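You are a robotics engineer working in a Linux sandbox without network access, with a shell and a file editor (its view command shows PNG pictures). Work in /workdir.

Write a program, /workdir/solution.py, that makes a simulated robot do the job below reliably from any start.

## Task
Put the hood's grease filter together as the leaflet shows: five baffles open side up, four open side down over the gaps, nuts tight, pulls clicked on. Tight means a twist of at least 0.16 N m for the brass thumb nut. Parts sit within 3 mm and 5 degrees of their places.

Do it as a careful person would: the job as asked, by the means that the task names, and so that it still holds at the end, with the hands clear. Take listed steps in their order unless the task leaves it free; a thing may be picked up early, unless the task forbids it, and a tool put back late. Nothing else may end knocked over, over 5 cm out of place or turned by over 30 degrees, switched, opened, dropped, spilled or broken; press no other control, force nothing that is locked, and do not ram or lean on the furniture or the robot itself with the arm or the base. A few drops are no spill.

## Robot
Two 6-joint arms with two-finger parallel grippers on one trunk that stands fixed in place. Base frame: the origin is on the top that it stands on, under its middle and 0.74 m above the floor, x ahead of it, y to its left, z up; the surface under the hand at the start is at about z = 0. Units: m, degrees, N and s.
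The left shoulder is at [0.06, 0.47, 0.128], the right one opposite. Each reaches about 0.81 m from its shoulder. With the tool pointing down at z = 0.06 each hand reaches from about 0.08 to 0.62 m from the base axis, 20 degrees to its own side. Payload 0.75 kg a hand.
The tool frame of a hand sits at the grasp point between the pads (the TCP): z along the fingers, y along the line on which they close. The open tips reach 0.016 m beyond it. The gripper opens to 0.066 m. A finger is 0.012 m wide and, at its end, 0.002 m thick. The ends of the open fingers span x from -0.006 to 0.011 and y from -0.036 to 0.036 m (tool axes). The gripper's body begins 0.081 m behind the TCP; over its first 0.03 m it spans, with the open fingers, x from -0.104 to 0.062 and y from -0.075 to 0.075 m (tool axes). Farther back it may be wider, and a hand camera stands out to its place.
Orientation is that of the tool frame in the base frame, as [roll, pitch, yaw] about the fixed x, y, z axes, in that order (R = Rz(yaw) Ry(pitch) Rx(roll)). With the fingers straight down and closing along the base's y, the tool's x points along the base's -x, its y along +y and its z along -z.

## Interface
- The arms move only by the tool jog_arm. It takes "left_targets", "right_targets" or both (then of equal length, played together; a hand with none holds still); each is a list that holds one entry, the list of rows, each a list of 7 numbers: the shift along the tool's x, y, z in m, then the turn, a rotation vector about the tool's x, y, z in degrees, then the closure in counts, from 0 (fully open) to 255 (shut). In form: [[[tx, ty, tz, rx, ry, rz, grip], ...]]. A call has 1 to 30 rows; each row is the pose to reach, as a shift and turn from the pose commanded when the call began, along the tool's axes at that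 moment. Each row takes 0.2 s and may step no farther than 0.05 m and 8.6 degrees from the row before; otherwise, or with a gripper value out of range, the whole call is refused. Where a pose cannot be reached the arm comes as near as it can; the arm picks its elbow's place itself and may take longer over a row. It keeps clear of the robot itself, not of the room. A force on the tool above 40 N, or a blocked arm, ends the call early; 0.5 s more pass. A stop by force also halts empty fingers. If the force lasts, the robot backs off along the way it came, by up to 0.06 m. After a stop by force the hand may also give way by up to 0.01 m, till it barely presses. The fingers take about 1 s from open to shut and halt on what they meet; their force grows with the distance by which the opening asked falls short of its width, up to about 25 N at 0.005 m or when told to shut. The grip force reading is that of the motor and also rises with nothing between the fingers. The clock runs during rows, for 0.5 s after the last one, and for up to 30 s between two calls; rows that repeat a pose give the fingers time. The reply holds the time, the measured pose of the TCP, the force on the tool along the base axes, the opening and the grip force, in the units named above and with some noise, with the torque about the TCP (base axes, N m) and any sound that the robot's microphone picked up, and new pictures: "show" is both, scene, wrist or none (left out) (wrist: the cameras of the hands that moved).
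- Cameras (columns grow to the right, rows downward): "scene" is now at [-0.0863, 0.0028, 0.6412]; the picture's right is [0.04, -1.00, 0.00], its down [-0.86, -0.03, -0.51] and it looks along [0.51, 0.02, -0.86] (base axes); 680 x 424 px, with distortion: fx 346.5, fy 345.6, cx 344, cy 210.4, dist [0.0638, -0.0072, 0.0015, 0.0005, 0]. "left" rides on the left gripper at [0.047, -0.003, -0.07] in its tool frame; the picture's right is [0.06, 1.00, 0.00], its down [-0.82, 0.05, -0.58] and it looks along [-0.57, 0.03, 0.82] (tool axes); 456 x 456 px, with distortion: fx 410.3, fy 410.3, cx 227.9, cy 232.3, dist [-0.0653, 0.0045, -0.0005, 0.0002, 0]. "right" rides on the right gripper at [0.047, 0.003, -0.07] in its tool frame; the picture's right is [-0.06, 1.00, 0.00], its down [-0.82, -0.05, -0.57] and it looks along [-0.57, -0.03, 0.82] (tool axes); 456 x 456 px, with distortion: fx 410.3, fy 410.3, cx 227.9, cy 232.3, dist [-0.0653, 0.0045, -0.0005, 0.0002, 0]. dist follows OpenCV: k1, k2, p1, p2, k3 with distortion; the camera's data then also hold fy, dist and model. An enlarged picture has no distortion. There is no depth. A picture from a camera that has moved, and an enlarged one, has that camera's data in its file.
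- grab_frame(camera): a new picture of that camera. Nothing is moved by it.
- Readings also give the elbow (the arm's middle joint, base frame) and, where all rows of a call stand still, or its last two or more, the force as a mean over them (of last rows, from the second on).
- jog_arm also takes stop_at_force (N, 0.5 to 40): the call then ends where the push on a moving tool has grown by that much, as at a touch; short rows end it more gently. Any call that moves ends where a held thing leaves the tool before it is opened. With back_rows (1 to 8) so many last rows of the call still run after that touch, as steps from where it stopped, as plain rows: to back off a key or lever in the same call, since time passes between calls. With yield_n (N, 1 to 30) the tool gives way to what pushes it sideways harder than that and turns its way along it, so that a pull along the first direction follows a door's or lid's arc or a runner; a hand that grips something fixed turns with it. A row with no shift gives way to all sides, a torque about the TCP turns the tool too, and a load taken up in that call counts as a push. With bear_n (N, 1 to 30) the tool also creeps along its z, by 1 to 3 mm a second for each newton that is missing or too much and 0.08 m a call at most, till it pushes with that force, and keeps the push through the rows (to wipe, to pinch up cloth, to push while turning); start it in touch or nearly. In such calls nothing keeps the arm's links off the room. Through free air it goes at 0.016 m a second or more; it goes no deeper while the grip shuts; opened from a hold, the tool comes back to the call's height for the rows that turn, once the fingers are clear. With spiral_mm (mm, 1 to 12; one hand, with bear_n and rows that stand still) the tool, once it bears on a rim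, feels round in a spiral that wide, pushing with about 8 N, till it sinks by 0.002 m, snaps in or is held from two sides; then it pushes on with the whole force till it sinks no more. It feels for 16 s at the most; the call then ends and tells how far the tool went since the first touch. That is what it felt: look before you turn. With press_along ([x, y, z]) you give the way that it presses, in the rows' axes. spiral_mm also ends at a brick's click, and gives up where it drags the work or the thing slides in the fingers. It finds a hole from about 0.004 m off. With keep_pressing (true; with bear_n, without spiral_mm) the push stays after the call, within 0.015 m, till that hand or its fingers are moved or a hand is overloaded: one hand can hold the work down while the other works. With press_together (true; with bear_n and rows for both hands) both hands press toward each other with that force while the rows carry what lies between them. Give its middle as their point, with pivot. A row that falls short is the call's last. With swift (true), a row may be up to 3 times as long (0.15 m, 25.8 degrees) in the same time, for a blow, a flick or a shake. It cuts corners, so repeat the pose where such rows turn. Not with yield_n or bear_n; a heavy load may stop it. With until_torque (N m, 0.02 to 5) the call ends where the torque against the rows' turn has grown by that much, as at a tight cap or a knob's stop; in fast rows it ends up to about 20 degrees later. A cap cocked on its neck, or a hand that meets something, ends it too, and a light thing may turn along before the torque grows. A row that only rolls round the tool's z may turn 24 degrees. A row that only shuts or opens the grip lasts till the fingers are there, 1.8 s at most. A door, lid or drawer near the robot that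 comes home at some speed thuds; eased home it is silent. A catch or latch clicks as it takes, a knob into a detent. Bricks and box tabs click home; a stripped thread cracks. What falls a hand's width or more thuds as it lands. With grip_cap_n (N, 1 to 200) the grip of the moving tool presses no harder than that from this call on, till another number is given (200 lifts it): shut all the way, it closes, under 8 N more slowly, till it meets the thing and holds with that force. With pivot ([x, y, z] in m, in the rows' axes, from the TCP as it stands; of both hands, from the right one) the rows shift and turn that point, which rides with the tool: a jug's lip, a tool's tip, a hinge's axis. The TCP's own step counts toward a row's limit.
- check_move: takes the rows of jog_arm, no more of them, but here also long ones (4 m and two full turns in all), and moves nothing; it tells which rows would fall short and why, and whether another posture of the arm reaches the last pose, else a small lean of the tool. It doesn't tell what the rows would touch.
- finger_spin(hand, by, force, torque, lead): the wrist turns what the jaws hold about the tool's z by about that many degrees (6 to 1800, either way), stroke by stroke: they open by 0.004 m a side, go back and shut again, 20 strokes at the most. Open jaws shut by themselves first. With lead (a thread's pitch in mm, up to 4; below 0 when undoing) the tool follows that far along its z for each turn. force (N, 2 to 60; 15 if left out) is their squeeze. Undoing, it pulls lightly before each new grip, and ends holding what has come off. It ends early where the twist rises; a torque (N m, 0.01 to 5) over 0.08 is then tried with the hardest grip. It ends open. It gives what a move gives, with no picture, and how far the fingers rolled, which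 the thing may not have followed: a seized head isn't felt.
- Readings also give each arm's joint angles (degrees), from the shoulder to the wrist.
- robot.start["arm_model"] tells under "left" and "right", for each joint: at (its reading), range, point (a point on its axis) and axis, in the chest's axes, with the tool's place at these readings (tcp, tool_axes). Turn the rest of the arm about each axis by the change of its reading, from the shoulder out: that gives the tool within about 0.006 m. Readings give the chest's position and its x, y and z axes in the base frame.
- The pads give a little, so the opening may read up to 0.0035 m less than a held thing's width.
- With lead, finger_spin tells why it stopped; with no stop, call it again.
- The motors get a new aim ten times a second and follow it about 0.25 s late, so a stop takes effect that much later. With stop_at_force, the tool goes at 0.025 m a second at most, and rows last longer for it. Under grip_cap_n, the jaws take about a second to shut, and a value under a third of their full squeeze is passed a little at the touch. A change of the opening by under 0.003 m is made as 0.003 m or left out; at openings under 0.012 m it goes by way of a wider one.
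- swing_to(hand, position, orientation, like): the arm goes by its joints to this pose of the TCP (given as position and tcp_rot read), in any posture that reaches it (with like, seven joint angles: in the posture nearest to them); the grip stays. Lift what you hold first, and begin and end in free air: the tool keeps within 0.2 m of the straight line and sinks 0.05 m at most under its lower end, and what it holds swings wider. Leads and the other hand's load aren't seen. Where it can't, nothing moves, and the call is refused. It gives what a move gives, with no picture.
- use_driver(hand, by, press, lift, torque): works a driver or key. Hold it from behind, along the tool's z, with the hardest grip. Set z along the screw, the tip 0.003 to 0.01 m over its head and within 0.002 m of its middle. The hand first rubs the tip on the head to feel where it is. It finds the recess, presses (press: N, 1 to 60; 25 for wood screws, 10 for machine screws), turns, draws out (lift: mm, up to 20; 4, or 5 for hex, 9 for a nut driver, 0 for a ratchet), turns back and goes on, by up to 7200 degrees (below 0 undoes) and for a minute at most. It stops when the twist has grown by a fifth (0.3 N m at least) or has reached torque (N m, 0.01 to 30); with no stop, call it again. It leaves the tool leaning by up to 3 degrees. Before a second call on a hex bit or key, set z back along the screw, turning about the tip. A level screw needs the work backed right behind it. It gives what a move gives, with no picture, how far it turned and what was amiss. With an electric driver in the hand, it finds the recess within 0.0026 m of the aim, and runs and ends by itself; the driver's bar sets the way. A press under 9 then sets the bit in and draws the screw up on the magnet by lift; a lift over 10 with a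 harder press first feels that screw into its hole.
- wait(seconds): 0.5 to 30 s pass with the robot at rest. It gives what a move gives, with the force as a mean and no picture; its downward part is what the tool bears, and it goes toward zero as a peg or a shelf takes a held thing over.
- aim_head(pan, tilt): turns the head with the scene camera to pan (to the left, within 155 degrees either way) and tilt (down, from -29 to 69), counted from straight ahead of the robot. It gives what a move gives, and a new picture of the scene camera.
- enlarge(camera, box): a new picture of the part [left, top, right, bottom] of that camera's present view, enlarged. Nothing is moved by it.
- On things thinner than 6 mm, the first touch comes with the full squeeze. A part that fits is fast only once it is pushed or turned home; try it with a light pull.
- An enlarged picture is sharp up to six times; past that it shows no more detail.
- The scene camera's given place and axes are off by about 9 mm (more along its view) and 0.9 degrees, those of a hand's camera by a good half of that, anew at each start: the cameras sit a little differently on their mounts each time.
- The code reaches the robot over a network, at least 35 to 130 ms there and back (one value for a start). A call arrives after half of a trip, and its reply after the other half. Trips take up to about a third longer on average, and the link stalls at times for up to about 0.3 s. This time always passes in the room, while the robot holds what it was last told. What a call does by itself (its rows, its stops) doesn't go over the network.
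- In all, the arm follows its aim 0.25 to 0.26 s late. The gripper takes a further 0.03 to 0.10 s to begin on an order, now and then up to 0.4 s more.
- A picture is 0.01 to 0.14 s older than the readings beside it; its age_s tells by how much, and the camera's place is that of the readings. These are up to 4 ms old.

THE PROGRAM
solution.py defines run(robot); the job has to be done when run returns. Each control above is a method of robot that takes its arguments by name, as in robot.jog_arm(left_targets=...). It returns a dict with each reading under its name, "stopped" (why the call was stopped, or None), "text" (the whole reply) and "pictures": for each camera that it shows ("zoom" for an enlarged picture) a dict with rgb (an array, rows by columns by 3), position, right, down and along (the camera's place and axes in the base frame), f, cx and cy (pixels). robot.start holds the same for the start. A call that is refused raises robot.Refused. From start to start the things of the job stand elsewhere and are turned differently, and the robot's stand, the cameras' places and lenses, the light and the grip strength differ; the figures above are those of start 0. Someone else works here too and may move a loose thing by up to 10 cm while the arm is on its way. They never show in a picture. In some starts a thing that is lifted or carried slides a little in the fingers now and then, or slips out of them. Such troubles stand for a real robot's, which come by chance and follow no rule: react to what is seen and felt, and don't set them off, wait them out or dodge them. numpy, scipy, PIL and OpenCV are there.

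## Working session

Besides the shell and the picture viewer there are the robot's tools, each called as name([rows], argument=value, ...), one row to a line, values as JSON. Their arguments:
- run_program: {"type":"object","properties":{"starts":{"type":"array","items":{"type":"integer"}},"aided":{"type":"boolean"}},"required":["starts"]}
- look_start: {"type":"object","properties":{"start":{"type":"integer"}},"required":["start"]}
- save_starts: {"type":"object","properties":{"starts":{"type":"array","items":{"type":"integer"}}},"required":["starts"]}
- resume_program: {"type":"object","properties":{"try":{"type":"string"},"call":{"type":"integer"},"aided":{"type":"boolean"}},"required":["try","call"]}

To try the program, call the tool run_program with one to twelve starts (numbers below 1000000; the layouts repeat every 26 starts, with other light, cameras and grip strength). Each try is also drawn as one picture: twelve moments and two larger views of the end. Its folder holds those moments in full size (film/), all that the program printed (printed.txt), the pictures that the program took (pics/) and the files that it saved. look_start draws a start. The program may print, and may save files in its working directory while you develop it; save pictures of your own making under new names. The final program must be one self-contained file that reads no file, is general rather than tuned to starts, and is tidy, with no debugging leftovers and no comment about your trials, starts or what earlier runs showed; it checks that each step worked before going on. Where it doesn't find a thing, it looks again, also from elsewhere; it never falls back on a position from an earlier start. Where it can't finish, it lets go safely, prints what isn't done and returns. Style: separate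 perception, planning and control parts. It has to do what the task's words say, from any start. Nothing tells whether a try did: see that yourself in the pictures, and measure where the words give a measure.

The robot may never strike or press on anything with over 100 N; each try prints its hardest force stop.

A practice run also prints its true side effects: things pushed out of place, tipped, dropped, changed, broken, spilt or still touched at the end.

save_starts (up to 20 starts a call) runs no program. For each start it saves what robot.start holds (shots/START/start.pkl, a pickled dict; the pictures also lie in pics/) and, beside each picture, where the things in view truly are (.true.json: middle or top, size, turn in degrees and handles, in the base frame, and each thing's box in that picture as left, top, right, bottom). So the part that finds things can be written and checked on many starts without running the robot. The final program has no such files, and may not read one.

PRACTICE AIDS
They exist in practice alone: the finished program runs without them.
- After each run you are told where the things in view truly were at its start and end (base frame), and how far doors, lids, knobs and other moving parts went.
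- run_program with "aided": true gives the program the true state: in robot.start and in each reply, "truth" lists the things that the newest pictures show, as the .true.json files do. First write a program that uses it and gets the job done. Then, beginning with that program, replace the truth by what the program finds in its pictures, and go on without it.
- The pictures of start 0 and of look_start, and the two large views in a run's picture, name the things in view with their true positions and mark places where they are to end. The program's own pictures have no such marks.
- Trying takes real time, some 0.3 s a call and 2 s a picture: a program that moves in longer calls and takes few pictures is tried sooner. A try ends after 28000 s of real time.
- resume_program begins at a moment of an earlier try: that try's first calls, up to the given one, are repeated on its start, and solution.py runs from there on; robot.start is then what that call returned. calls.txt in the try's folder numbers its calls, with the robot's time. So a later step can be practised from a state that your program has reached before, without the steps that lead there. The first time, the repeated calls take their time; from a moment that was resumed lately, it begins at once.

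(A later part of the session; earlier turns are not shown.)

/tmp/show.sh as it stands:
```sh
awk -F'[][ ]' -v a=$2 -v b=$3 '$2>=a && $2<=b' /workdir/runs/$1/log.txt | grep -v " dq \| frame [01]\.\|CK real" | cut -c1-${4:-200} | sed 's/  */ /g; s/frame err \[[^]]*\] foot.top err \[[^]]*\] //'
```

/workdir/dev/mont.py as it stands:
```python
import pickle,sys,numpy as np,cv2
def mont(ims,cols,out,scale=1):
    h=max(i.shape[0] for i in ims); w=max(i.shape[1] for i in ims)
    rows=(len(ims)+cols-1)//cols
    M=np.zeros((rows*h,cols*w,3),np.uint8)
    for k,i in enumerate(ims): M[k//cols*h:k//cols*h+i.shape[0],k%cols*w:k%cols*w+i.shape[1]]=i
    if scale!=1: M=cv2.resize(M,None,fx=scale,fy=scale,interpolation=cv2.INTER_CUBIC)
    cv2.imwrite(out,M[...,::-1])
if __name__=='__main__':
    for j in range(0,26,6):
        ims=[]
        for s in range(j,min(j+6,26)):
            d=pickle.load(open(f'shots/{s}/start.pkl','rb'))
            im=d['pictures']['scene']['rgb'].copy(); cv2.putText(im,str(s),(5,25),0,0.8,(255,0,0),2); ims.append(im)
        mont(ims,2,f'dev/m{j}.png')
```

View /workdir/a.png

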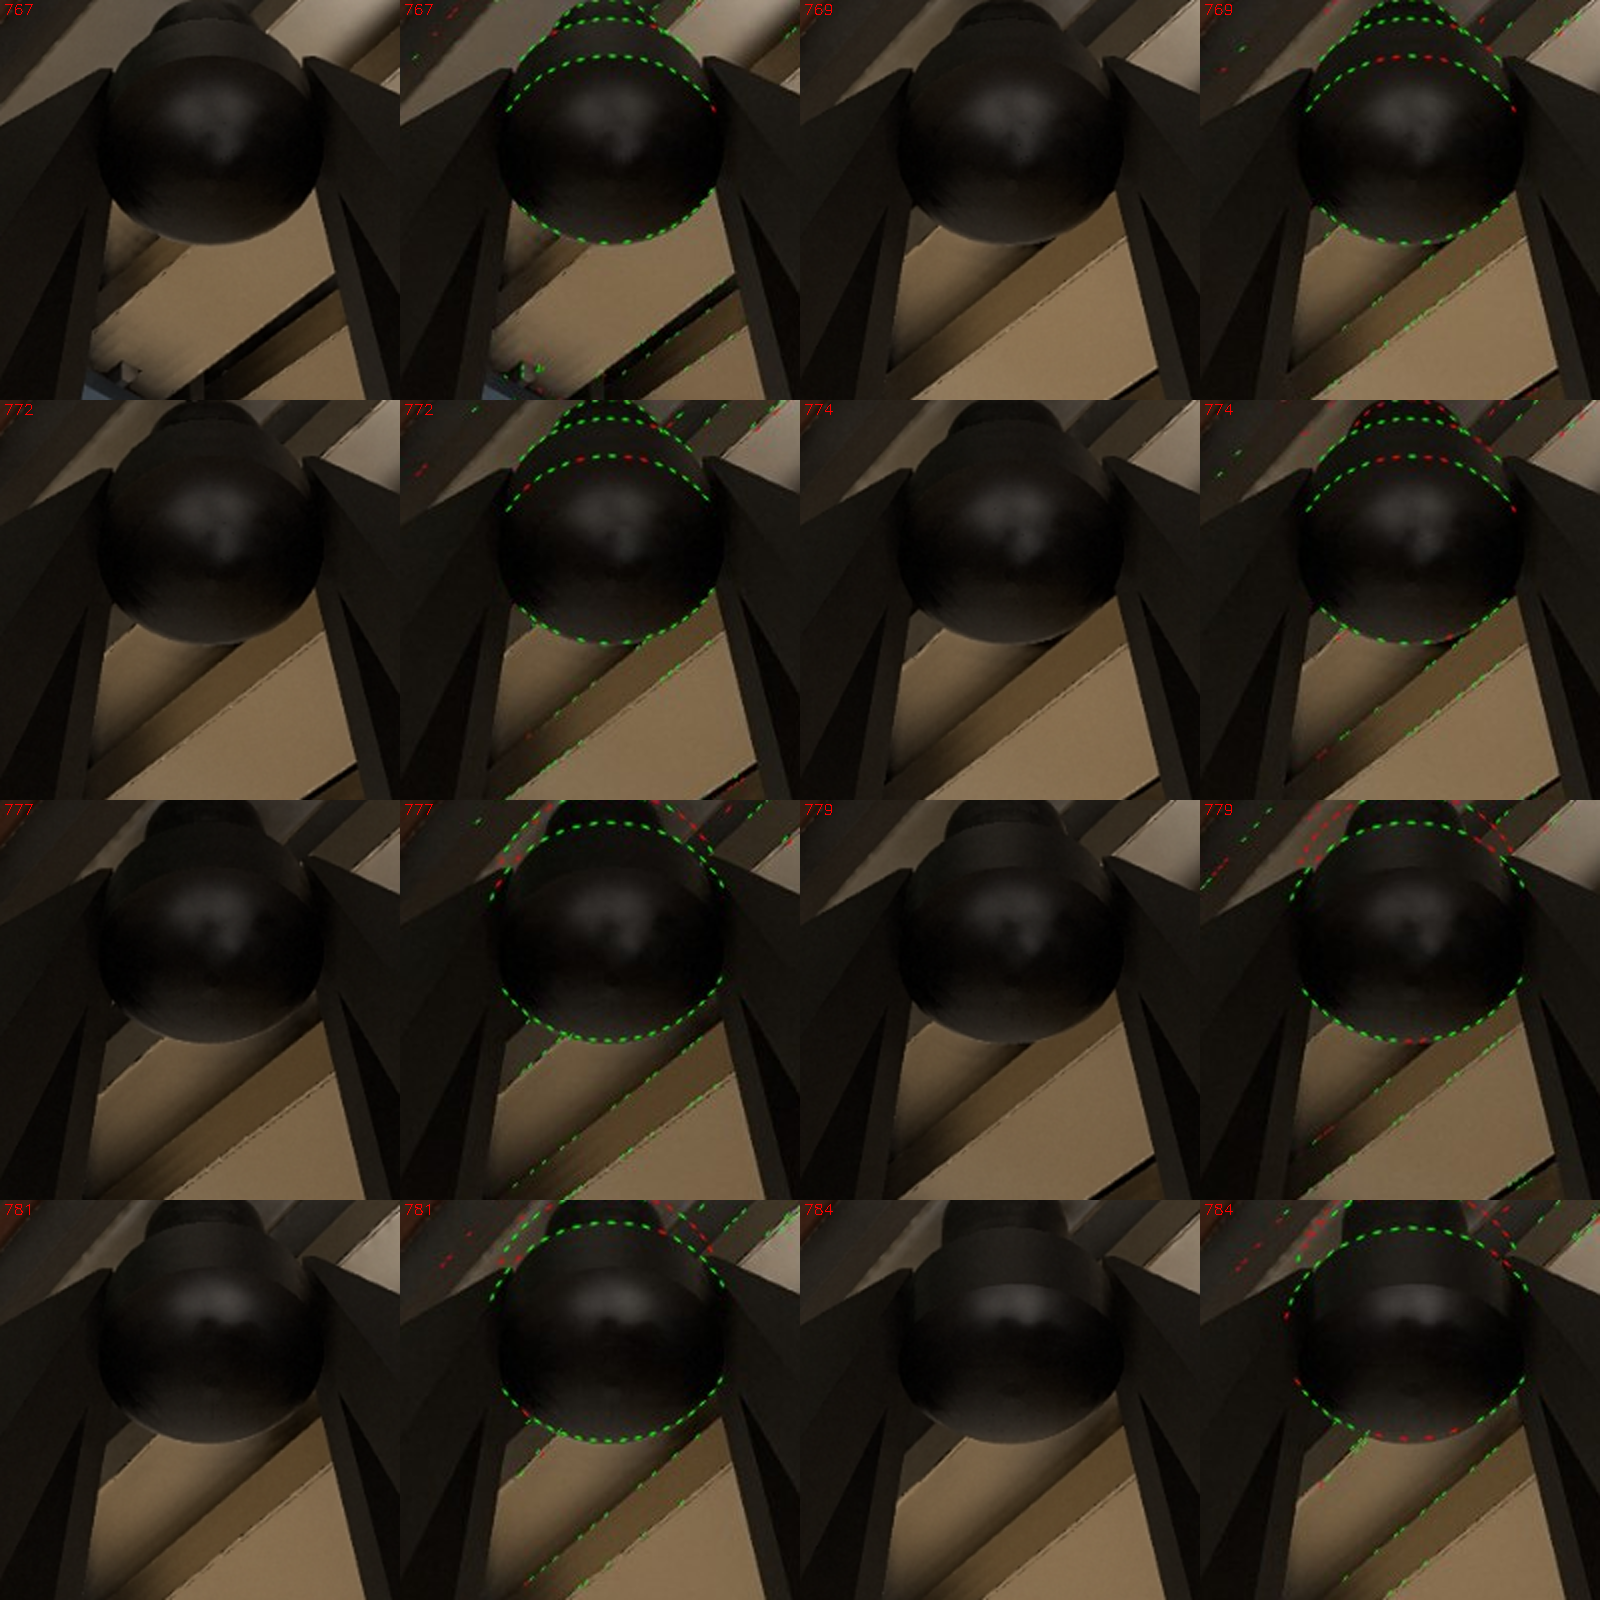

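```bash
cd /workdir; sh /tmp/show.sh 035_start129 847 853 190 | head -12; sed -n '846,856p' runs/035_start129/calls.txt | cut -c1-400; cat src/d_belief.py
```

```text
[847 1216s] slid r 64 [-2.9 -3.7 -9.3 -1. 0.9 -0.3] [-2. -3. 1.]
[848 1218s] slid r 61 [ -3.5 -4.5 -12.3 -1.3 1.1 -0.3] [1. 0. 2.]
[849 1219s] slid r 57 [ -5.2 -6.3 -15.7 -1.8 1.5 -0.3] [0. 0. 2.]
[850 1220s] slid r 54 [ -5.9 -7. -18.8 -2.1 1.7 -0.2] [-0. 0. 2.]
[851 1221s] slid r 50 [ -6.9 -7.8 -23.3 -2.5 2.3 -0.1] [-0. -1. 1.]
[852 1222s] slid r 46 [ -7.8 -9. -27.3 -2.8 2.7 -0.1] [1. 1. 1.]
[853 1223s] slid r 45 [ -8.1 -9.2 -28. -3. 2.8 -0.2] [2. 2. 8.]
[853 1223s] REFUSED jog_arm jog_arm was refused: row 1 steps farther than a row can; nothing moved
[853 1223s] SETBACK jog_arm was refused: row 1 steps farther than a row can; nothing moved
[853 1223s] REFUSED jog_arm jog_arm was refused: row 1 steps farther than a row can; nothing moved
[853 1223s] UPRIGHT right [-168. 168.]
[853 1223s] REFUSED jog_arm jog_arm was refused: row 1 steps farther than a row can; nothing moved
846 1215.4 s jog_arm
847 1216.5 s jog_arm
848 1217.7 s jog_arm
849 1218.8 s jog_arm
850 1220.0 s jog_arm
851 1221.1 s jog_arm
852 1222.2 s jog_arm
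853 1223.4 s jog_arm
# ======================================================================================
# Perception: what the robot believes about itself and the things
# ======================================================================================

class Belief:
    """A Kalman filter over the small errors of every calibration and pose, kept in blocks of six."""

    def __init__(self):
        self.mean, self.covariance = np.zeros(0), np.zeros((0, 0))

    def add(self, deviations):
        block = np.arange(6) + len(self.mean)
        self.mean, self.covariance = np.pad(self.mean, (0, 6)), np.pad(self.covariance, (0, 6))
        self.loosen(block, deviations)
        return block

    def loosen(self, block, deviations, axes=np.eye(3)):
        """Adds doubt along and about the given axes."""
        modes = np.kron(np.eye(2), axes) * deviations
        self.covariance[np.ix_(block, block)] += modes @ modes.T

    def fade(self, block, keep, deviations):
        """Keeps a share of what is known of a block and replaces the rest by fresh uncertainty."""
        self.mean[block] *= keep
        self.covariance[block] *= keep
        self.covariance[:, block] *= keep
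        self.loosen(block, deviations * math.sqrt(1 - keep ** 2))

    def modes(self, body, other):
        """The six independent changes of the state that make up the doubt about one body's pose in another's axes."""
        index = np.union1d(body.unknowns, other.unknowns)
        back = inv(inv(other.pose()) @ body.pose())
        slopes = np.zeros((6, len(self.mean)))
        for i in index:
            state = self.mean.copy()
            state[i] += 1e-5
            slopes[:, i] = offset(back @ inv(other.pose(state)) @ body.pose(state)) * [1, 1, 1, 0.1, 0.1, 0.1] / 1e-5
        variances, directions = np.linalg.eigh(slopes @ self.covariance @ slopes.T)
        return self.covariance @ slopes.T @ directions / np.sqrt(variances.clip(1e-14))

    def fit(self, view, camera, body, shape, blockers, start=None):
        """Fits a body's shape to a picture, within the present doubt.

        `blockers` gives, for a state, the (shape, pose, margin) of whatever may hide the body.
        """
        modes = self.modes(body, camera)

        def place(unknowns):
            state = self.mean + modes @ unknowns
            return inv(camera.pose(state)) @ body.pose(state)

        def in_the_way(unknowns):
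            state = self.mean + modes @ unknowns
            to_camera = inv(camera.pose(state))
            return [(other, to_camera @ placed, margin) for other, placed, margin in blockers(state)]

        fit = Fit(view, shape, place, in_the_way, start)
        fit.modes = modes
        return fit

    def accept(self, fit):
        self.mean = self.mean + fit.modes @ fit.unknowns
        self.covariance -= fit.modes @ (np.eye(6) - np.linalg.inv(np.eye(6) + fit.information)) @ fit.modes.T


class Body:
    """Something whose pose, on a parent or in the room, is known up to one block of the belief."""

    def __init__(self, belief, parent, nominal, deviations):
        self.belief, self.parent, self.nominal = belief, parent, nominal
        self.block = belief.add(deviations)

    def put(self, parent, nominal, deviations):
        """Starts afresh from a pose in the parent's axes."""
        self.parent, self.nominal = parent, nominal
        self.belief.fade(self.block, 0.0, deviations)

    def loosen(self, deviations):
        """Adds doubt along and about its own axes."""
        self.belief.loosen(self.block, deviations)

    def slip(self, distance):
        """Moves it along its own x axis."""
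        self.nominal = pose(self.local()[:3, 0] * distance) @ self.nominal

    @property
    def unknowns(self):
        return np.r_[self.block, self.parent.unknowns] if self.parent else self.block

    def local(self, state=None):
        return self.nominal @ nudge((self.belief.mean if state is None else state)[self.block])

    def pose(self, state=None):
        return self.parent.pose(state) @ self.local(state) if self.parent else self.local(state)


class Hand:
    """Where an arm's tool truly is, given what its motors read: the arm's base, its joints' zeros and its
    camera all sit a little off, and some slack changes with the posture."""

    BASE, CAMERA = spread(5, 0.4), spread((3, 3, 6), 0.35)
    ZEROS, SLACK = np.radians([1.5, 1.5, 1.5, 3.5, 2.5, 3.5]), np.radians([0.07, 0.08, 0.08, 0.15, 0.15, 0.15])

    def __init__(self, belief, side, start):
        self.belief, self.side = belief, side
        shoulder = np.add(start["chest position"], start["arm_model"][side]["point"][1])
        self.linkage = Linkage(shoulder)
        self.base = Body(belief, None, pose(shoulder), self.BASE)
        self.zeros, self.slack = belief.add(self.ZEROS), belief.add(self.SLACK)
        self.camera = Body(belief, self, np.eye(4), self.CAMERA)
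        self.unknowns = np.r_[self.base.block, self.zeros, self.slack]
        self.mounts = []
        self.joints = None
        self.read(start)

    def forget(self):
        """Drops all that has been learnt about how the arm and its camera stand."""
        self.belief.fade(self.base.block, 0.0, self.BASE)
        self.belief.fade(self.zeros, 0.0, self.ZEROS)
        self.belief.fade(self.camera.block, 0.0, self.CAMERA)

    def read(self, reply):
        """Takes over the readings of a reply."""
        angles = Rotation.from_euler("xyz", reply[self.side + "_tcp_rot"], degrees=True)
        self.reading = pose(reply[self.side + "_position"], angles.as_matrix())
        self.opening = reply[self.side + "_gripper_width"]
        self._move_to(self.linkage.solve(self.reading))

    def read_view(self, view):
        """Takes the posture from the pose that came with the hand's picture, which is finer than the reading."""
        self.mounts.append(offset(inv(self.reading) @ view.reported))
        self.camera.nominal = nudge(np.median(self.mounts, axis=0))
        self._move_to(self.linkage.solve(view.reported @ inv(self.camera.nominal)))

    def _move_to(self, joints):
        if self.joints is not None:
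            self.belief.fade(self.slack, math.exp(-norm(joints - self.joints) / (40 * DEG)), self.SLACK)
        self.joints = joints

    def _stand(self, state):
        return self.base.pose(state) @ pose(-self.linkage.shoulder)

    def links(self, joints, state=None):
        """True poses of the upper arm, the forearm and the tool at these readings."""
        state = self.belief.mean if state is None else state
        stand = self._stand(state)
        return [stand @ link for link in self.linkage.links(joints + state[self.zeros] + state[self.slack])]

    def pose(self, state=None):
        return self.links(self.joints, state)[2]

    def solids(self, joints, state=None):
        """The (shape, pose) of the arm's pieces, with the fingers first."""
        upper, fore, tool = self.links(joints, state)
        return [(fingers(round(self.opening / MM)), tool), (GRIPPER, tool), (LINK, fore), (LINK, upper)]

    def joints_for(self, target):
        """The readings at which the tool truly has this pose (or each of a stack), whether or not they are possible."""
        state = self.belief.mean
        joints = self.linkage.solve(inv(self._stand(state)) @ target)
        joints = np.where(joints[..., 2:3] == 0, joints, joints - state[self.zeros] - state[self.slack])
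        return wrap(joints)

    def leeway(self, target):
        """How far each joint stays inside its range at this pose, or at each of a stack."""
        return self.linkage.leeway(self.joints_for(target))

    def leaned(self, target, ease=0.0):
        """The pose, leaning about the fingertips towards the shoulder as far as is needed to reach it.

        It leans by up to `ease` to keep the elbow well bent, since a straight arm is a soft one.
        """
        if self.joints_for(target)[2] > (Linkage.WELL_BENT if ease else Linkage.STRAIGHTEST):
            return target
        axis = unit(np.cross(-target[:3, 2], self.linkage.shoulder - target[:3, 3]))
        tips, angles = carry(target, [PINCH])[0], np.arange(0, 50, 0.25) * DEG
        poses = np.array([about(tips, turn(axis, angle)) @ target for angle in angles])
        least_bend = np.where(angles < ease, Linkage.WELL_BENT, Linkage.STRAIGHTEST)
        return poses[np.argmax(self.joints_for(poses)[:, 2] > least_bend)]

    def upright(self, point, roll=0.0):
        """The tool's pose with the fingertips round a point, as upright as can be, at this reading of its roll."""
        tool = self.leaned(pose(point + FINGER_TIP * Z, turn(Y, math.pi)), 5 * DEG)
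        tool = self.links(np.r_[self.joints_for(tool)[:5], roll])[2]
        return pose(point - FINGER_TIP * tool[:3, 2], tool)
```

```bash
cd /workdir; cat src/c_fit.py; cat dev/helpers.py
```

```text
# ======================================================================================
# Perception: fitting shapes to pictures
# ======================================================================================

def edge_field(log_picture):
    """Edge strength between 0 and 1 at each pixel, as a vector at twice the angle of the edge's normal."""
    smooth = cv2.GaussianBlur(log_picture, (0, 0), 0.9)
    gx, gy = (cv2.Sobel(smooth, cv2.CV_32F, dx, 1 - dx, scale=0.125) for dx in (1, 0))
    xx, yy, xy = (cv2.GaussianBlur((a * b).mean(axis=2), (0, 0), 0.9) for a, b in ((gx, gx), (gy, gy), (gx, gy)))
    floor = 4 * float(np.median(xx + yy)) + 0.012 ** 2
    return np.dstack([xx - yy, 2 * xy]) / (xx + yy + floor)[..., None]


class View:
    """One picture with its lens and the camera pose that the robot reports for it."""

    def __init__(self, picture):
        self.rgb = np.ascontiguousarray(picture["rgb"])
        self.size = np.array(self.rgb.shape[1::-1])
        self.focal = np.array([picture["f"], picture.get("fy", picture["f"])], float)
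        self.centre = np.array([picture["cx"], picture["cy"]], float) - 0.5
        self.lens = np.array(picture.get("dist", np.zeros(5)), float)
        axes = np.c_[picture["right"], picture["down"], picture["along"]]
        self.reported = pose(picture["position"], Rotation.from_matrix(axes).as_matrix())
        self.log = np.log(self.rgb.astype(np.float32) + 20.0)
        self._maps = {}

    def project(self, points):
        """Pixels of points given in the camera's axes."""
        xy = points[:, :2] / np.maximum(points[:, 2:], 1e-3)
        if self.lens.any():
            k1, k2, p1, p2, _ = self.lens
            x, y = np.clip(xy, -2.0, 2.0).T
            r2 = x * x + y * y
            radial = 1 + k1 * r2 + k2 * r2 * r2
            xy = np.c_[x * radial + 2 * p1 * x * y + p2 * (r2 + 2 * x * x),
                       y * radial + 2 * p2 * x * y + p1 * (r2 + 2 * y * y)]
        return xy * self.focal + self.centre

    def contains(self, pixels, border=3):
        return ((pixels >= border) & (pixels <= self.size - 1 - border)).all(axis=1)

    def edge_map(self, blur):
        if 0 not in self._maps:
            self._maps[0] = edge_field(self.log)
        if blur not in self._maps:
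            self._maps[blur] = cv2.GaussianBlur(self._maps[0], (0, 0), blur)
        return self._maps[blur]

    def edge_profiles(self, pixels, normals, reach):
        """Strength of steps and thin lines across each pixel, at half-pixel offsets along its normal."""
        across = np.arange(-reach - 3, reach + 3.1, 0.5)
        along = np.array([-2.0, -1.0, 0.0, 1.0, 2.0])
        grid = (pixels[:, None, None] + across[None, None, :, None] * normals[:, None, None]
                + along[None, :, None, None] * (normals[:, ::-1] * [-1, 1])[:, None, None])
        grid = grid.reshape(len(pixels), -1, 2).astype(np.float32)
        values = cv2.remap(self.log, grid, None, cv2.INTER_LINEAR, borderMode=cv2.BORDER_REPLICATE)
        values = values.reshape(len(pixels), len(along), -1, 3).mean(axis=1)
        s = np.arange(-3, 3.1, 0.5) / 0.9
        odd, even = s * np.exp(-s * s / 2), (1 - s * s) * np.exp(-s * s / 2)
        even -= even.mean()
        windows = np.lib.stride_tricks.sliding_window_view(values, len(s), axis=1)
        energy = (windows @ odd) ** 2 + 0.8 * (windows @ even) ** 2
        return across[6:-6], np.sqrt(energy.mean(axis=2)) / odd.clip(0).sum()


class Fit:
    """Lays the edges of a shape on a picture.

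    `place` gives the shape's pose in the camera's axes from six unknowns of zero mean and unit deviation, and
    `blockers` gives from them the (shape, pose, margin) of whatever may hide it. `support` is the share of the
    edges that were found, `extent` tells how much of the shape was in sight, and `merit` weighs both for
    comparing fits. `pinned` is the support of the edges that run across the shape's length, if enough of them show.
    Given a pose to `start` from, it only refines that; given unknowns to search `around`, it stays near those.
    """

    MOST_POINTS, BY_CHANCE, CELL = 500, 0.38, 24

    def __init__(self, view, shape, place, blockers, start=None, around=None):
        self.view, self.shape, self.place, self.blockers = view, shape, place, blockers
        self.unknowns, self.information = np.zeros(6) if around is None else around, np.zeros((6, 6))
        self.support = self.extent = self.pinned = 0.0
        if start is not None:
            back = inv(place(self.unknowns))
            slopes = np.array([offset(back @ place(step)) for step in np.eye(6)])
            self.unknowns = np.linalg.lstsq(slopes.T, offset(back @ start), rcond=None)[0]
        elif self._choose():
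            self._search(np.inf if around is None else self.CELL / 2)
        if self._choose():
            for reach in (5, 4, 3, 2, 2, 2):
                self._refine(reach)
            across = self.weight * (np.abs(shape.tangents[self.chosen, 0]) < 0.7)
            self.pinned = self.found @ across / across.sum() if across.sum() > 5 else 0.0
        self.merit = (self.support - self.BY_CHANCE) * self.extent - 0.7 * float(self.unknowns @ self.unknowns)
        self.fitted = place(self.unknowns)

    def _in_picture(self, in_camera):
        """The edge points that face the camera and lie in its picture, their pixels and their directions there."""
        shape, view = self.shape, self.view
        index = shape.facing(inv(in_camera)[:3, 3])
        points = carry(in_camera, shape.points[index])
        pixels = view.project(points)
        ahead = view.project(points + MM * shape.tangents[index] @ in_camera[:3, :3].T) - pixels
        good = view.contains(pixels) & (points[:, 2] > 0.02)
        good &= np.linalg.norm(ahead, axis=1) > 0.3 * MM * view.focal[0] / np.maximum(points[:, 2], 0.02)
        return index[good], pixels[good], np.arctan2(ahead[good, 1], ahead[good, 0])

    def _unhidden(self, in_camera, index):
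        """Which of these edge points are hidden neither by the shape itself nor by anything else."""
        points = self.shape.points[index]
        shown = ~self.shape.hides(inv(in_camera)[:3, 3], points)
        for other, placed, margin in self.in_the_way:
            to_other = inv(placed)
            shown[shown] = ~other.hides(to_other[:3, 3], carry(to_other @ in_camera, points[shown]), margin)
        return shown

    def _choose(self):
        """Picks the edge points that should be visible, and tells whether there are enough."""
        in_camera, self.in_the_way = self.place(self.unknowns), self.blockers(self.unknowns)
        index, pixels, angles = self._in_picture(in_camera)
        cells = np.c_[pixels // 5, angles % math.pi // 0.8, self.shape.edge[index]]
        index = index[np.unique(cells, axis=0, return_index=True)[1]]
        index = np.random.default_rng(0).permutation(index)[:3 * self.MOST_POINTS]
        self.chosen = index[self._unhidden(in_camera, index)][:self.MOST_POINTS]
        edges = self.shape.edge[self.chosen]
        self.weight = np.bincount(edges, minlength=1)[edges] ** -0.4
        self.extent = float(self.weight.sum())
        return len(self.chosen) >= 6

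    def best_slide(self):
        """The fitted pose, slid along the shape's length to where it matches the picture best."""
        weights, scores = np.bincount(self.shape.edge)[self.shape.edge] ** -0.4, []
        for coarse in np.arange(-64, 65, 8) * MM:
            in_camera = self.fitted @ shift(coarse)
            index, _, angles = self._in_picture(in_camera)
            shown = self._unhidden(in_camera, index)
            index, angles = index[shown], angles[shown]
            for fine in np.arange(-4, 4, 0.5) * MM if len(index) else ():
                pixels = self.view.project(carry(in_camera @ shift(fine), self.shape.points[index]))
                field = cv2.remap(self.view.edge_map(1.0), pixels[None].astype(np.float32), None, cv2.INTER_LINEAR)[0]
                strength = -field[:, 0] * np.cos(2 * angles) - field[:, 1] * np.sin(2 * angles)
                score = weights[index] @ ((strength - 0.3) * self.view.contains(pixels))
                scores.append((score - abs(coarse + fine) / (30 * MM), coarse + fine))
        return self.fitted @ shift(max(scores, default=(0, 0))[1])

    def widen(self):
        """Searches anew, cell by cell of the picture as far as the doubt reaches, and keeps the best result."""
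        if len(self.chosen) >= 6:
            gains, modes = self._gains(self._linearise()[2])
            cells = [step * np.arange(-(3 // step), 3 // step + 1) for step in self.CELL / gains[-2:]]
            others = [Fit(self.view, self.shape, self.place, self.blockers, around=modes[:, -2:] @ cell)
                      for cell in itertools.product(*cells) if norm(cell) < 3]
            vars(self).update(vars(max([self, *others], key=lambda fit: fit.merit)))

    def pixels(self, unknowns, ahead=0.0):
        points = self.shape.points[self.chosen] + ahead * self.shape.tangents[self.chosen]
        return self.view.project(carry(self.place(unknowns), points))

    def _linearise(self):
        """Pixels of the chosen points, their edge normals, and how the pixels move with the unknowns."""
        pixels = self.pixels(self.unknowns)
        along = self.pixels(self.unknowns, 0.1 * MM) - pixels
        normals = along[:, ::-1] * [-1, 1] / (np.linalg.norm(along, axis=1, keepdims=True) + 1e-12)
        slopes = np.stack([self.pixels(self.unknowns + step) - pixels for step in np.eye(6) * 0.01], axis=2) / 0.01
        return pixels, normals, slopes

    @staticmethod
    def _gains(slopes):
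        """By how many pixels the shape moves with each independent change of the unknowns, and those changes."""
        slopes = slopes.reshape(-1, 6)
        gains, modes = np.linalg.eigh(2 * slopes.T @ slopes / len(slopes))
        return np.sqrt(gains.clip(1e-9)), modes

    def _search(self, reach, tries=1200):
        """Coarse to fine random search for the place where most edge points meet edges of their direction."""
        random = np.random.default_rng(1)
        pixels, normals, slopes = self._linearise()
        nx, ny = normals.T
        direction = (np.c_[nx * nx - ny * ny, 2 * nx * ny] * self.weight[:, None] / self.extent).astype(np.float32)
        gains, modes = self._gains(slopes)
        slopes = slopes.reshape(-1, 6)

        def scores(steps, blur):
            grid = (pixels.ravel() + (steps - self.unknowns) @ slopes.T).astype(np.float32).reshape(len(steps), -1, 2)
            found = cv2.remap(self.view.edge_map(blur), grid, None, cv2.INTER_LINEAR).reshape(len(steps), -1)
            return found @ direction.ravel() * max(1.0, blur / 2) - 0.004 * (steps ** 2).sum(axis=1)

        steps = np.vstack([np.zeros(6), random.normal(size=(2 * tries, 6))]) * np.minimum(1, reach / gains)
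        steps = self.unknowns + steps @ modes.T
        for blur in [b for b in (14, 9, 6, 4, 4, 2.5, 2.5) if b < 0.45 * min(gains.max(), reach)] + [1.5, 1.5, 1.0]:
            best = steps[np.argsort(-scores(steps, blur))[:tries // 20]]
            parents = best[(len(best) * random.random(tries) ** 2).astype(int)]
            scale = np.minimum(0.6, blur / gains) * random.uniform(0.2, 1.1, (tries, 1))
            steps = np.vstack([best, parents + (random.normal(size=parents.shape) * scale) @ modes.T])
        self.unknowns = steps[np.argmax(scores(steps, 1.0))]

    def _refine(self, reach):
        """One robust least-squares step towards the nearest strong edges."""
        pixels, normals, slopes = self._linearise()
        offsets, strength = self.view.edge_profiles(pixels, normals, reach + 1)
        middle = strength[:, 1:-1]
        peak = (middle >= strength[:, :-2]) & (middle > strength[:, 2:])
        merit = peak * middle / (middle + 0.08) * np.exp(-0.5 * (offsets[1:-1] / (0.7 * reach)) ** 2)
        row, best = np.arange(len(pixels)), merit.argmax(axis=1)
        before, at, after = (strength[row, best + k] for k in range(3))
        misses = offsets[best + 1] + 0.25 * ((before - after) / (before - 2 * at + after - 1e-9)).clip(-1, 1)
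        weights = self.weight * peak[row, best] * at ** 2 / (at ** 2 + 0.045 ** 2) * self.view.contains(pixels, 1)
        self.found = weights * (np.abs(misses) < 1.6) / self.weight
        self.support = float(self.found @ self.weight / self.extent)
        rows, step = np.einsum("ni,nik->nk", normals, slopes), np.zeros(6)
        for _ in range(4):
            robust = weights / (1 + ((misses - rows @ step) / (0.45 * reach)) ** 2) / 1.3 ** 2
            self.information = rows.T @ (rows * robust[:, None])
            step = np.linalg.solve(self.information + np.eye(6), rows.T @ (robust * misses) - self.unknowns)
        self.unknowns = self.unknowns + step
import glob,os,sys,time,pickle,traceback
from mont import mont
np.set_printoptions(suppress=True,linewidth=200,precision=2)
def mmd(g): return np.r_[g[:3]*1000,g[3:]/DEG].round(1)
def P(T): return '(%.0f %.0f %.1f yaw %.1f tilt %.1f)'%(*T[:3,3]*1000,heading(T)/DEG,math.acos(np.clip(T[2,2],-1,1))/DEG)
def draw(fit,k=1,im=None):
    if im is None: im=cv2.resize(fit.view.rgb,None,fx=k,fy=k,interpolation=cv2.INTER_CUBIC)
    if len(fit.chosen) and hasattr(fit,'found') and len(fit.found)==len(fit.chosen):
        for u,v,f in zip(fit.pixels(fit.unknowns,-0.0003),fit.pixels(fit.unknowns,0.0003),fit.found):
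            cv2.line(im,tuple((((u+.5)*k-.5)*16).astype(int)),tuple((((v+.5)*k-.5)*16).astype(int)),(0,255,0) if f>.5 else (255,0,0),1,cv2.LINE_AA,4)
    return im
def save(name,im): cv2.imwrite(name,np.ascontiguousarray(im[...,::-1]))
NAMES={id(k.shape):k.name.split()[-1] for k in KINDS}
class Dbg:
    n=0; t0=time.time(); calls=0; time=0; file=None; view=None; im=None; name=None; row=0; robot=None; fits=[]; stop=None; truth=[]; truth_at=-1; moves=0; frame=None
class Halt(BaseException): pass
Thing.pinned=False; Thing.sureness=0.0; Job.setbacks_in_hand=0; Seat.turns=0.0; Finder.lost=[]; Job.troubled=None; Link.snaps=0; Fastening.snaps=0
def log(*a):
    if Dbg.file is None: Dbg.file=open('log.txt','a')
    print('[%d %.0fs]'%(Dbg.calls,Dbg.time),*a,file=Dbg.file,flush=True)
SHARED={k:v for k,v in globals().items() if isinstance(v,(Shape,Kind))}
class _P(pickle.Pickler):
    def persistent_id(self,o):
        if isinstance(o,(Shape,Kind)):
            for k,v in SHARED.items():
                if v is o: return k
        if o is Dbg.robot and o is not None: return 'robot'
        if isinstance(o,np.ndarray) and o.shape==(8000,4,4): return 'meet'
class _U(pickle.Unpickler):
    def persistent_load(self,k):
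        if k=='meet': return Planner(type('B',(),{'hands':0})).meeting_poses
        return Dbg.robot if k=='robot' else SHARED[k]
def checkpoint(job):
    os.makedirs('ck',exist_ok=True)
    w=job.eyes.wide; keep=(w.rgb,w.log,w._maps); w.rgb=w.log=None; w._maps={}
    l=job.eyes.link; r=l.reply; l.reply={k:v for k,v in r.items() if k!='pictures'}
    with open('ck/%04d.pkl'%Dbg.calls,'wb') as f: _P(f).dump(job)
    w.rgb,w.log,w._maps=keep; l.reply=r
def restore(run,call):
    with open('/workdir/runs/%s/ck/%04d.pkl'%(run,call),'rb') as f: state=_U(f).load()
    Dbg.calls=call
    return state
def wrap_method(cls,name,before=None,after=None):
    f0=getattr(cls,name)
    def f(self,*a,**k):
        if before: before(self,*a,**k)
        t=time.time(); r=f0(self,*a,**k)
        if after: after(self,r,time.time()-t,*a,**k)
        return r
    f.__name__=name; setattr(cls,name,f)
def F(arm): return np.array(arm.link.reply[arm.side+'_force']).round(0)
def instrument(robot,pics=True):
    Dbg.robot=robot
    os.makedirs('fits',exist_ok=True)
    def fitted(self,f,dt,view,camera,body,shape,blockers,start=None):
        f.name=body.kind.name.split()[-1] if hasattr(body,'kind') else 'fingers'; f.ch=mmd(offset(inv(f.place(np.zeros(6)))@f.place(f.unknowns)))
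        f.im=draw(f) if pics else None
        if Dbg.view is not view: Dbg.view,Dbg.im,Dbg.name,Dbg.row=view,view.rgb.copy(),'fits/%04d%s.jpg'%(Dbg.calls,'H' if view.size[0]>460 else ''),0
        Dbg.fits.append(f)
    wrap_method(Belief,'fit',after=fitted)
    def show(f,tag):
        log('   ',tag,'H' if f.view.size[0]>460 else 'w',f.name,'%.2f%s ext %.0f u %.1f'%(f.support,'/p%.2f'%f.pinned*(f.name in('baffle','bar')),f.extent,norm(f.unknowns)),f.ch,'of',' '.join('%.2f/%.0f'%(g.support,g.merit) for g in Dbg.fits),'(#%d)'%([g is f for g in Dbg.fits]+[True]).index(True)); Dbg.fits=[]
        if pics:
            m=(f.im!=f.view.rgb).any(2); Dbg.im[m]=f.im[m]; Dbg.row+=1
            cv2.putText(Dbg.im,'c%d %s %s %.2f'%(Dbg.calls,tag,f.name,f.support),(4,14+13*Dbg.row),0,0.4,(255,255,0),1); cv2.imwrite(Dbg.name,Dbg.im[...,::-1],[cv2.IMWRITE_JPEG_QUALITY,90])
    wrap_method(Belief,'accept',before=lambda self,f:show(f,'ok'))
    def flush(*a,**k):
        if Dbg.fits: show(max(Dbg.fits,key=lambda f:f.merit),'NO')
    for c,n in ((Eyes,'see'),(Eyes,'see_in_all'),(Eyes,'see_from_afar'),(Eyes,'see_fingers'),(Finder,'confirm'),(Finder,'_verify'),(Finder,'in_seat')): wrap_method(c,n,after=flush)
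    wrap_method(Finder,'_best',before=lambda self,v,t,places,*a:(flush(),log('  try',t.kind.name,P(places[0]))))
    c0=Link.call
    def call(self,name,**kw):
        flush()
        try: r=c0(self,name,**kw)
        except Exception as e:
            log('REFUSED',name,e); raise
        Dbg.calls+=1; Dbg.time=r.get('time',Dbg.time)
        if r.get('truth') and name in('enlarge','grab_frame'):
            tr=r['truth']; tr=tr['things'] if isinstance(tr,dict) else tr
            if Dbg.truth_at!=Dbg.moves: Dbg.truth=[]
            Dbg.truth=Dbg.truth+tr; Dbg.truth_at=Dbg.moves
        if name in('jog_arm','swing_to'): Dbg.moves+=1
        if r.get('stopped'): log('STOPPED',name,r['stopped'])
        extra=[l for l in r['text'].split('\n') if not l.startswith(('time','left_','right_','chest','head pan','left joints','right joints','stops so far'))]
        if extra and name not in('enlarge','grab_frame','check_move','aim_head','swing_to'): log('TEXT',name,extra)
        return r
    Link.call=call
    def versus(self,r,dt,side,thing,*a):
        if Dbg.truth_at!=Dbg.moves: return
        key=thing.kind.name.split()[-1]; p=thing.pose()[:3,3]*1000
        c=[t for t in Dbg.truth if key in t['name']]
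        Dbg.frame=next((t for t in Dbg.truth if 'frame' in t['name']),Dbg.frame)
        if not c or not Dbg.frame: return
        t=min(c,key=lambda t:norm(np.array(t['centre'])*1000-p))
        fe=self.frame.pose()[:3,3]*1000-np.array(Dbg.frame['centre'])*[1000,1000,0]
        z=carry(thing.pose(),thing.shape.corners)[:,2]*1000
        log('  TRUTH',key,'err',(p-np.array(t['centre'])*1000-fe).round(1),'frame err',fe.round(1),'foot/top err',(np.array([z.min(),z.max()])-np.array(t['foot_top_z'])*1000).round(1),'true rel',((np.array(t['centre'])-Dbg.frame['centre'])*1000+[0,0,25]).round(),'yaw',t['yaw'],Dbg.frame['yaw'],'tilt',t['tilt'])
    wrap_method(Skills,'watch',after=versus); wrap_method(Skills,'inspect',after=versus); wrap_method(Fastening,'_stroke',after=lambda self,r,dt,arm,seat,*a:log('  stroke from turns %.2f'%seat.turns,'seated'*int(r)))
    def world(self,*a,**k):
        for t in self.bench.things: log('  thing',t.kind.name,P(t.pose()) if t.found else 'MISSING')
    wrap_method(Job,'survey',after=world)
    def step(self):
        checkpoint(self); log('CK real %.0f cpu %.0f'%(time.time()-Dbg.t0,time.process_time()),'open',[len(s) for s in self.open_seats()])
        if Dbg.stop and Dbg.stop(self): raise Halt
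    for n in ('advance','survey','draw_frame'): wrap_method(Job,n,before=step)
    wrap_method(Job,'calibrate',after=lambda self,r,dt,s:log('calibrated',s,self.bench.belief.mean[self.bench.hands[s].zeros]/DEG,'cam',mmd(self.bench.belief.mean[self.bench.hands[s].camera.block]),'head',mmd(self.bench.belief.mean[self.eyes.head.block])))
    wrap_method(Job,'recover',before=lambda self:(log('SETBACK',sys.exc_info()[1]),setattr(Dbg,'n',Dbg.n+1)))
    wrap_method(Planner,'next_pick',after=lambda self,r,dt,*a:r and log('PICK',r[0].name,'play %.0f'%(r.play*1000),(r[0].place[:2,3]*1000),r[2],P(r[4]),'grip',mmd(offset(inv(r[4])@r[3]@turn(Y,math.pi))),'%.1fs'%dt))
    wrap_method(Planner,'next_move',after=lambda self,r,dt,s,t,seat:log('MOVE',r[0],s,P(r[1][0] if r[0]=='pass' else r[1]),'held',mmd(offset(inv(t.local())@turn(Y,math.pi))),*(['then',mmd(offset(r[1][2]@turn(Y,math.pi)))] if r[0]=='pass' else []),'%.1fs'%dt))
    wrap_method(Planner,'frame_pull',after=lambda self,r,dt:log('PULL FRAME',r and (r[0],r[2]*1000)))
    wrap_method(Planner,'upright_hand',after=lambda self,r,dt,*a:log('UPRIGHT',r[0],np.degrees(r[1])))
    wrap_method(Thing,'misfit',after=lambda self,r,dt,T:log('  misfit %.1f %.1f'%(r[0]*1000,r[1]*1000),mmd(gap(T,self.pose()))))
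    wrap_method(Arm,'learn_sag',before=lambda self:log('  dq',self.side[0],(self.hand.joints-self.goal)/DEG,'bias',self.bias/DEG))
    wrap_method(Arm,'open_to',after=lambda self,r,dt,w:log('  open',self.side[0],'%.0f -> %.1f'%(w*1000,self.hand.opening*1000),F(self),mmd(gap(self.intended(),self.hand.pose()))))
    wrap_method(Arm,'slide',after=lambda self,r,dt,*a,**k:log('  slid',self.side[0],'%.0f'%(self.hand.pose()[2,3]*1000),mmd(gap(a[-1],self.hand.pose())),F(self)))
    wrap_method(Arm,'roll',after=lambda self,r,dt,a,*b,**k:a>0 and log('  roll %.0f'%(self.goal[5]/DEG),'twist %.2f'%self.twist(),'z %.1f'%(self.hand.pose()[2,3]*1000),'w %.1f'%(self.hand.opening*1000),F(self),'STOP'*r))
    wrap_method(Fastening,'_tighten',after=lambda self,r,dt,*a:log('  tightened %.2f'%r,'friction %.2f'%a[2]))
def dev_run(robot,resume=None,stop=None):
    instrument(robot); Dbg.stop=stop
    try:
        job=restore(*resume) if resume else Job(robot)
        job.work(); job.finish(); log('END real %.0f'%(time.time()-Dbg.t0),[len(s) for s in job.open_seats()])
    except Halt: log('HALT')
    except Exception:
        log('CRASH',traceback.format_exc()); raise
DOWN=rot(Y*math.pi)
def down(x,y,z,yaw=0,lean=0): return pose((x,y,z),rot(Z*yaw*DEG)@rot(-Y*lean*DEG)@DOWN)
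```

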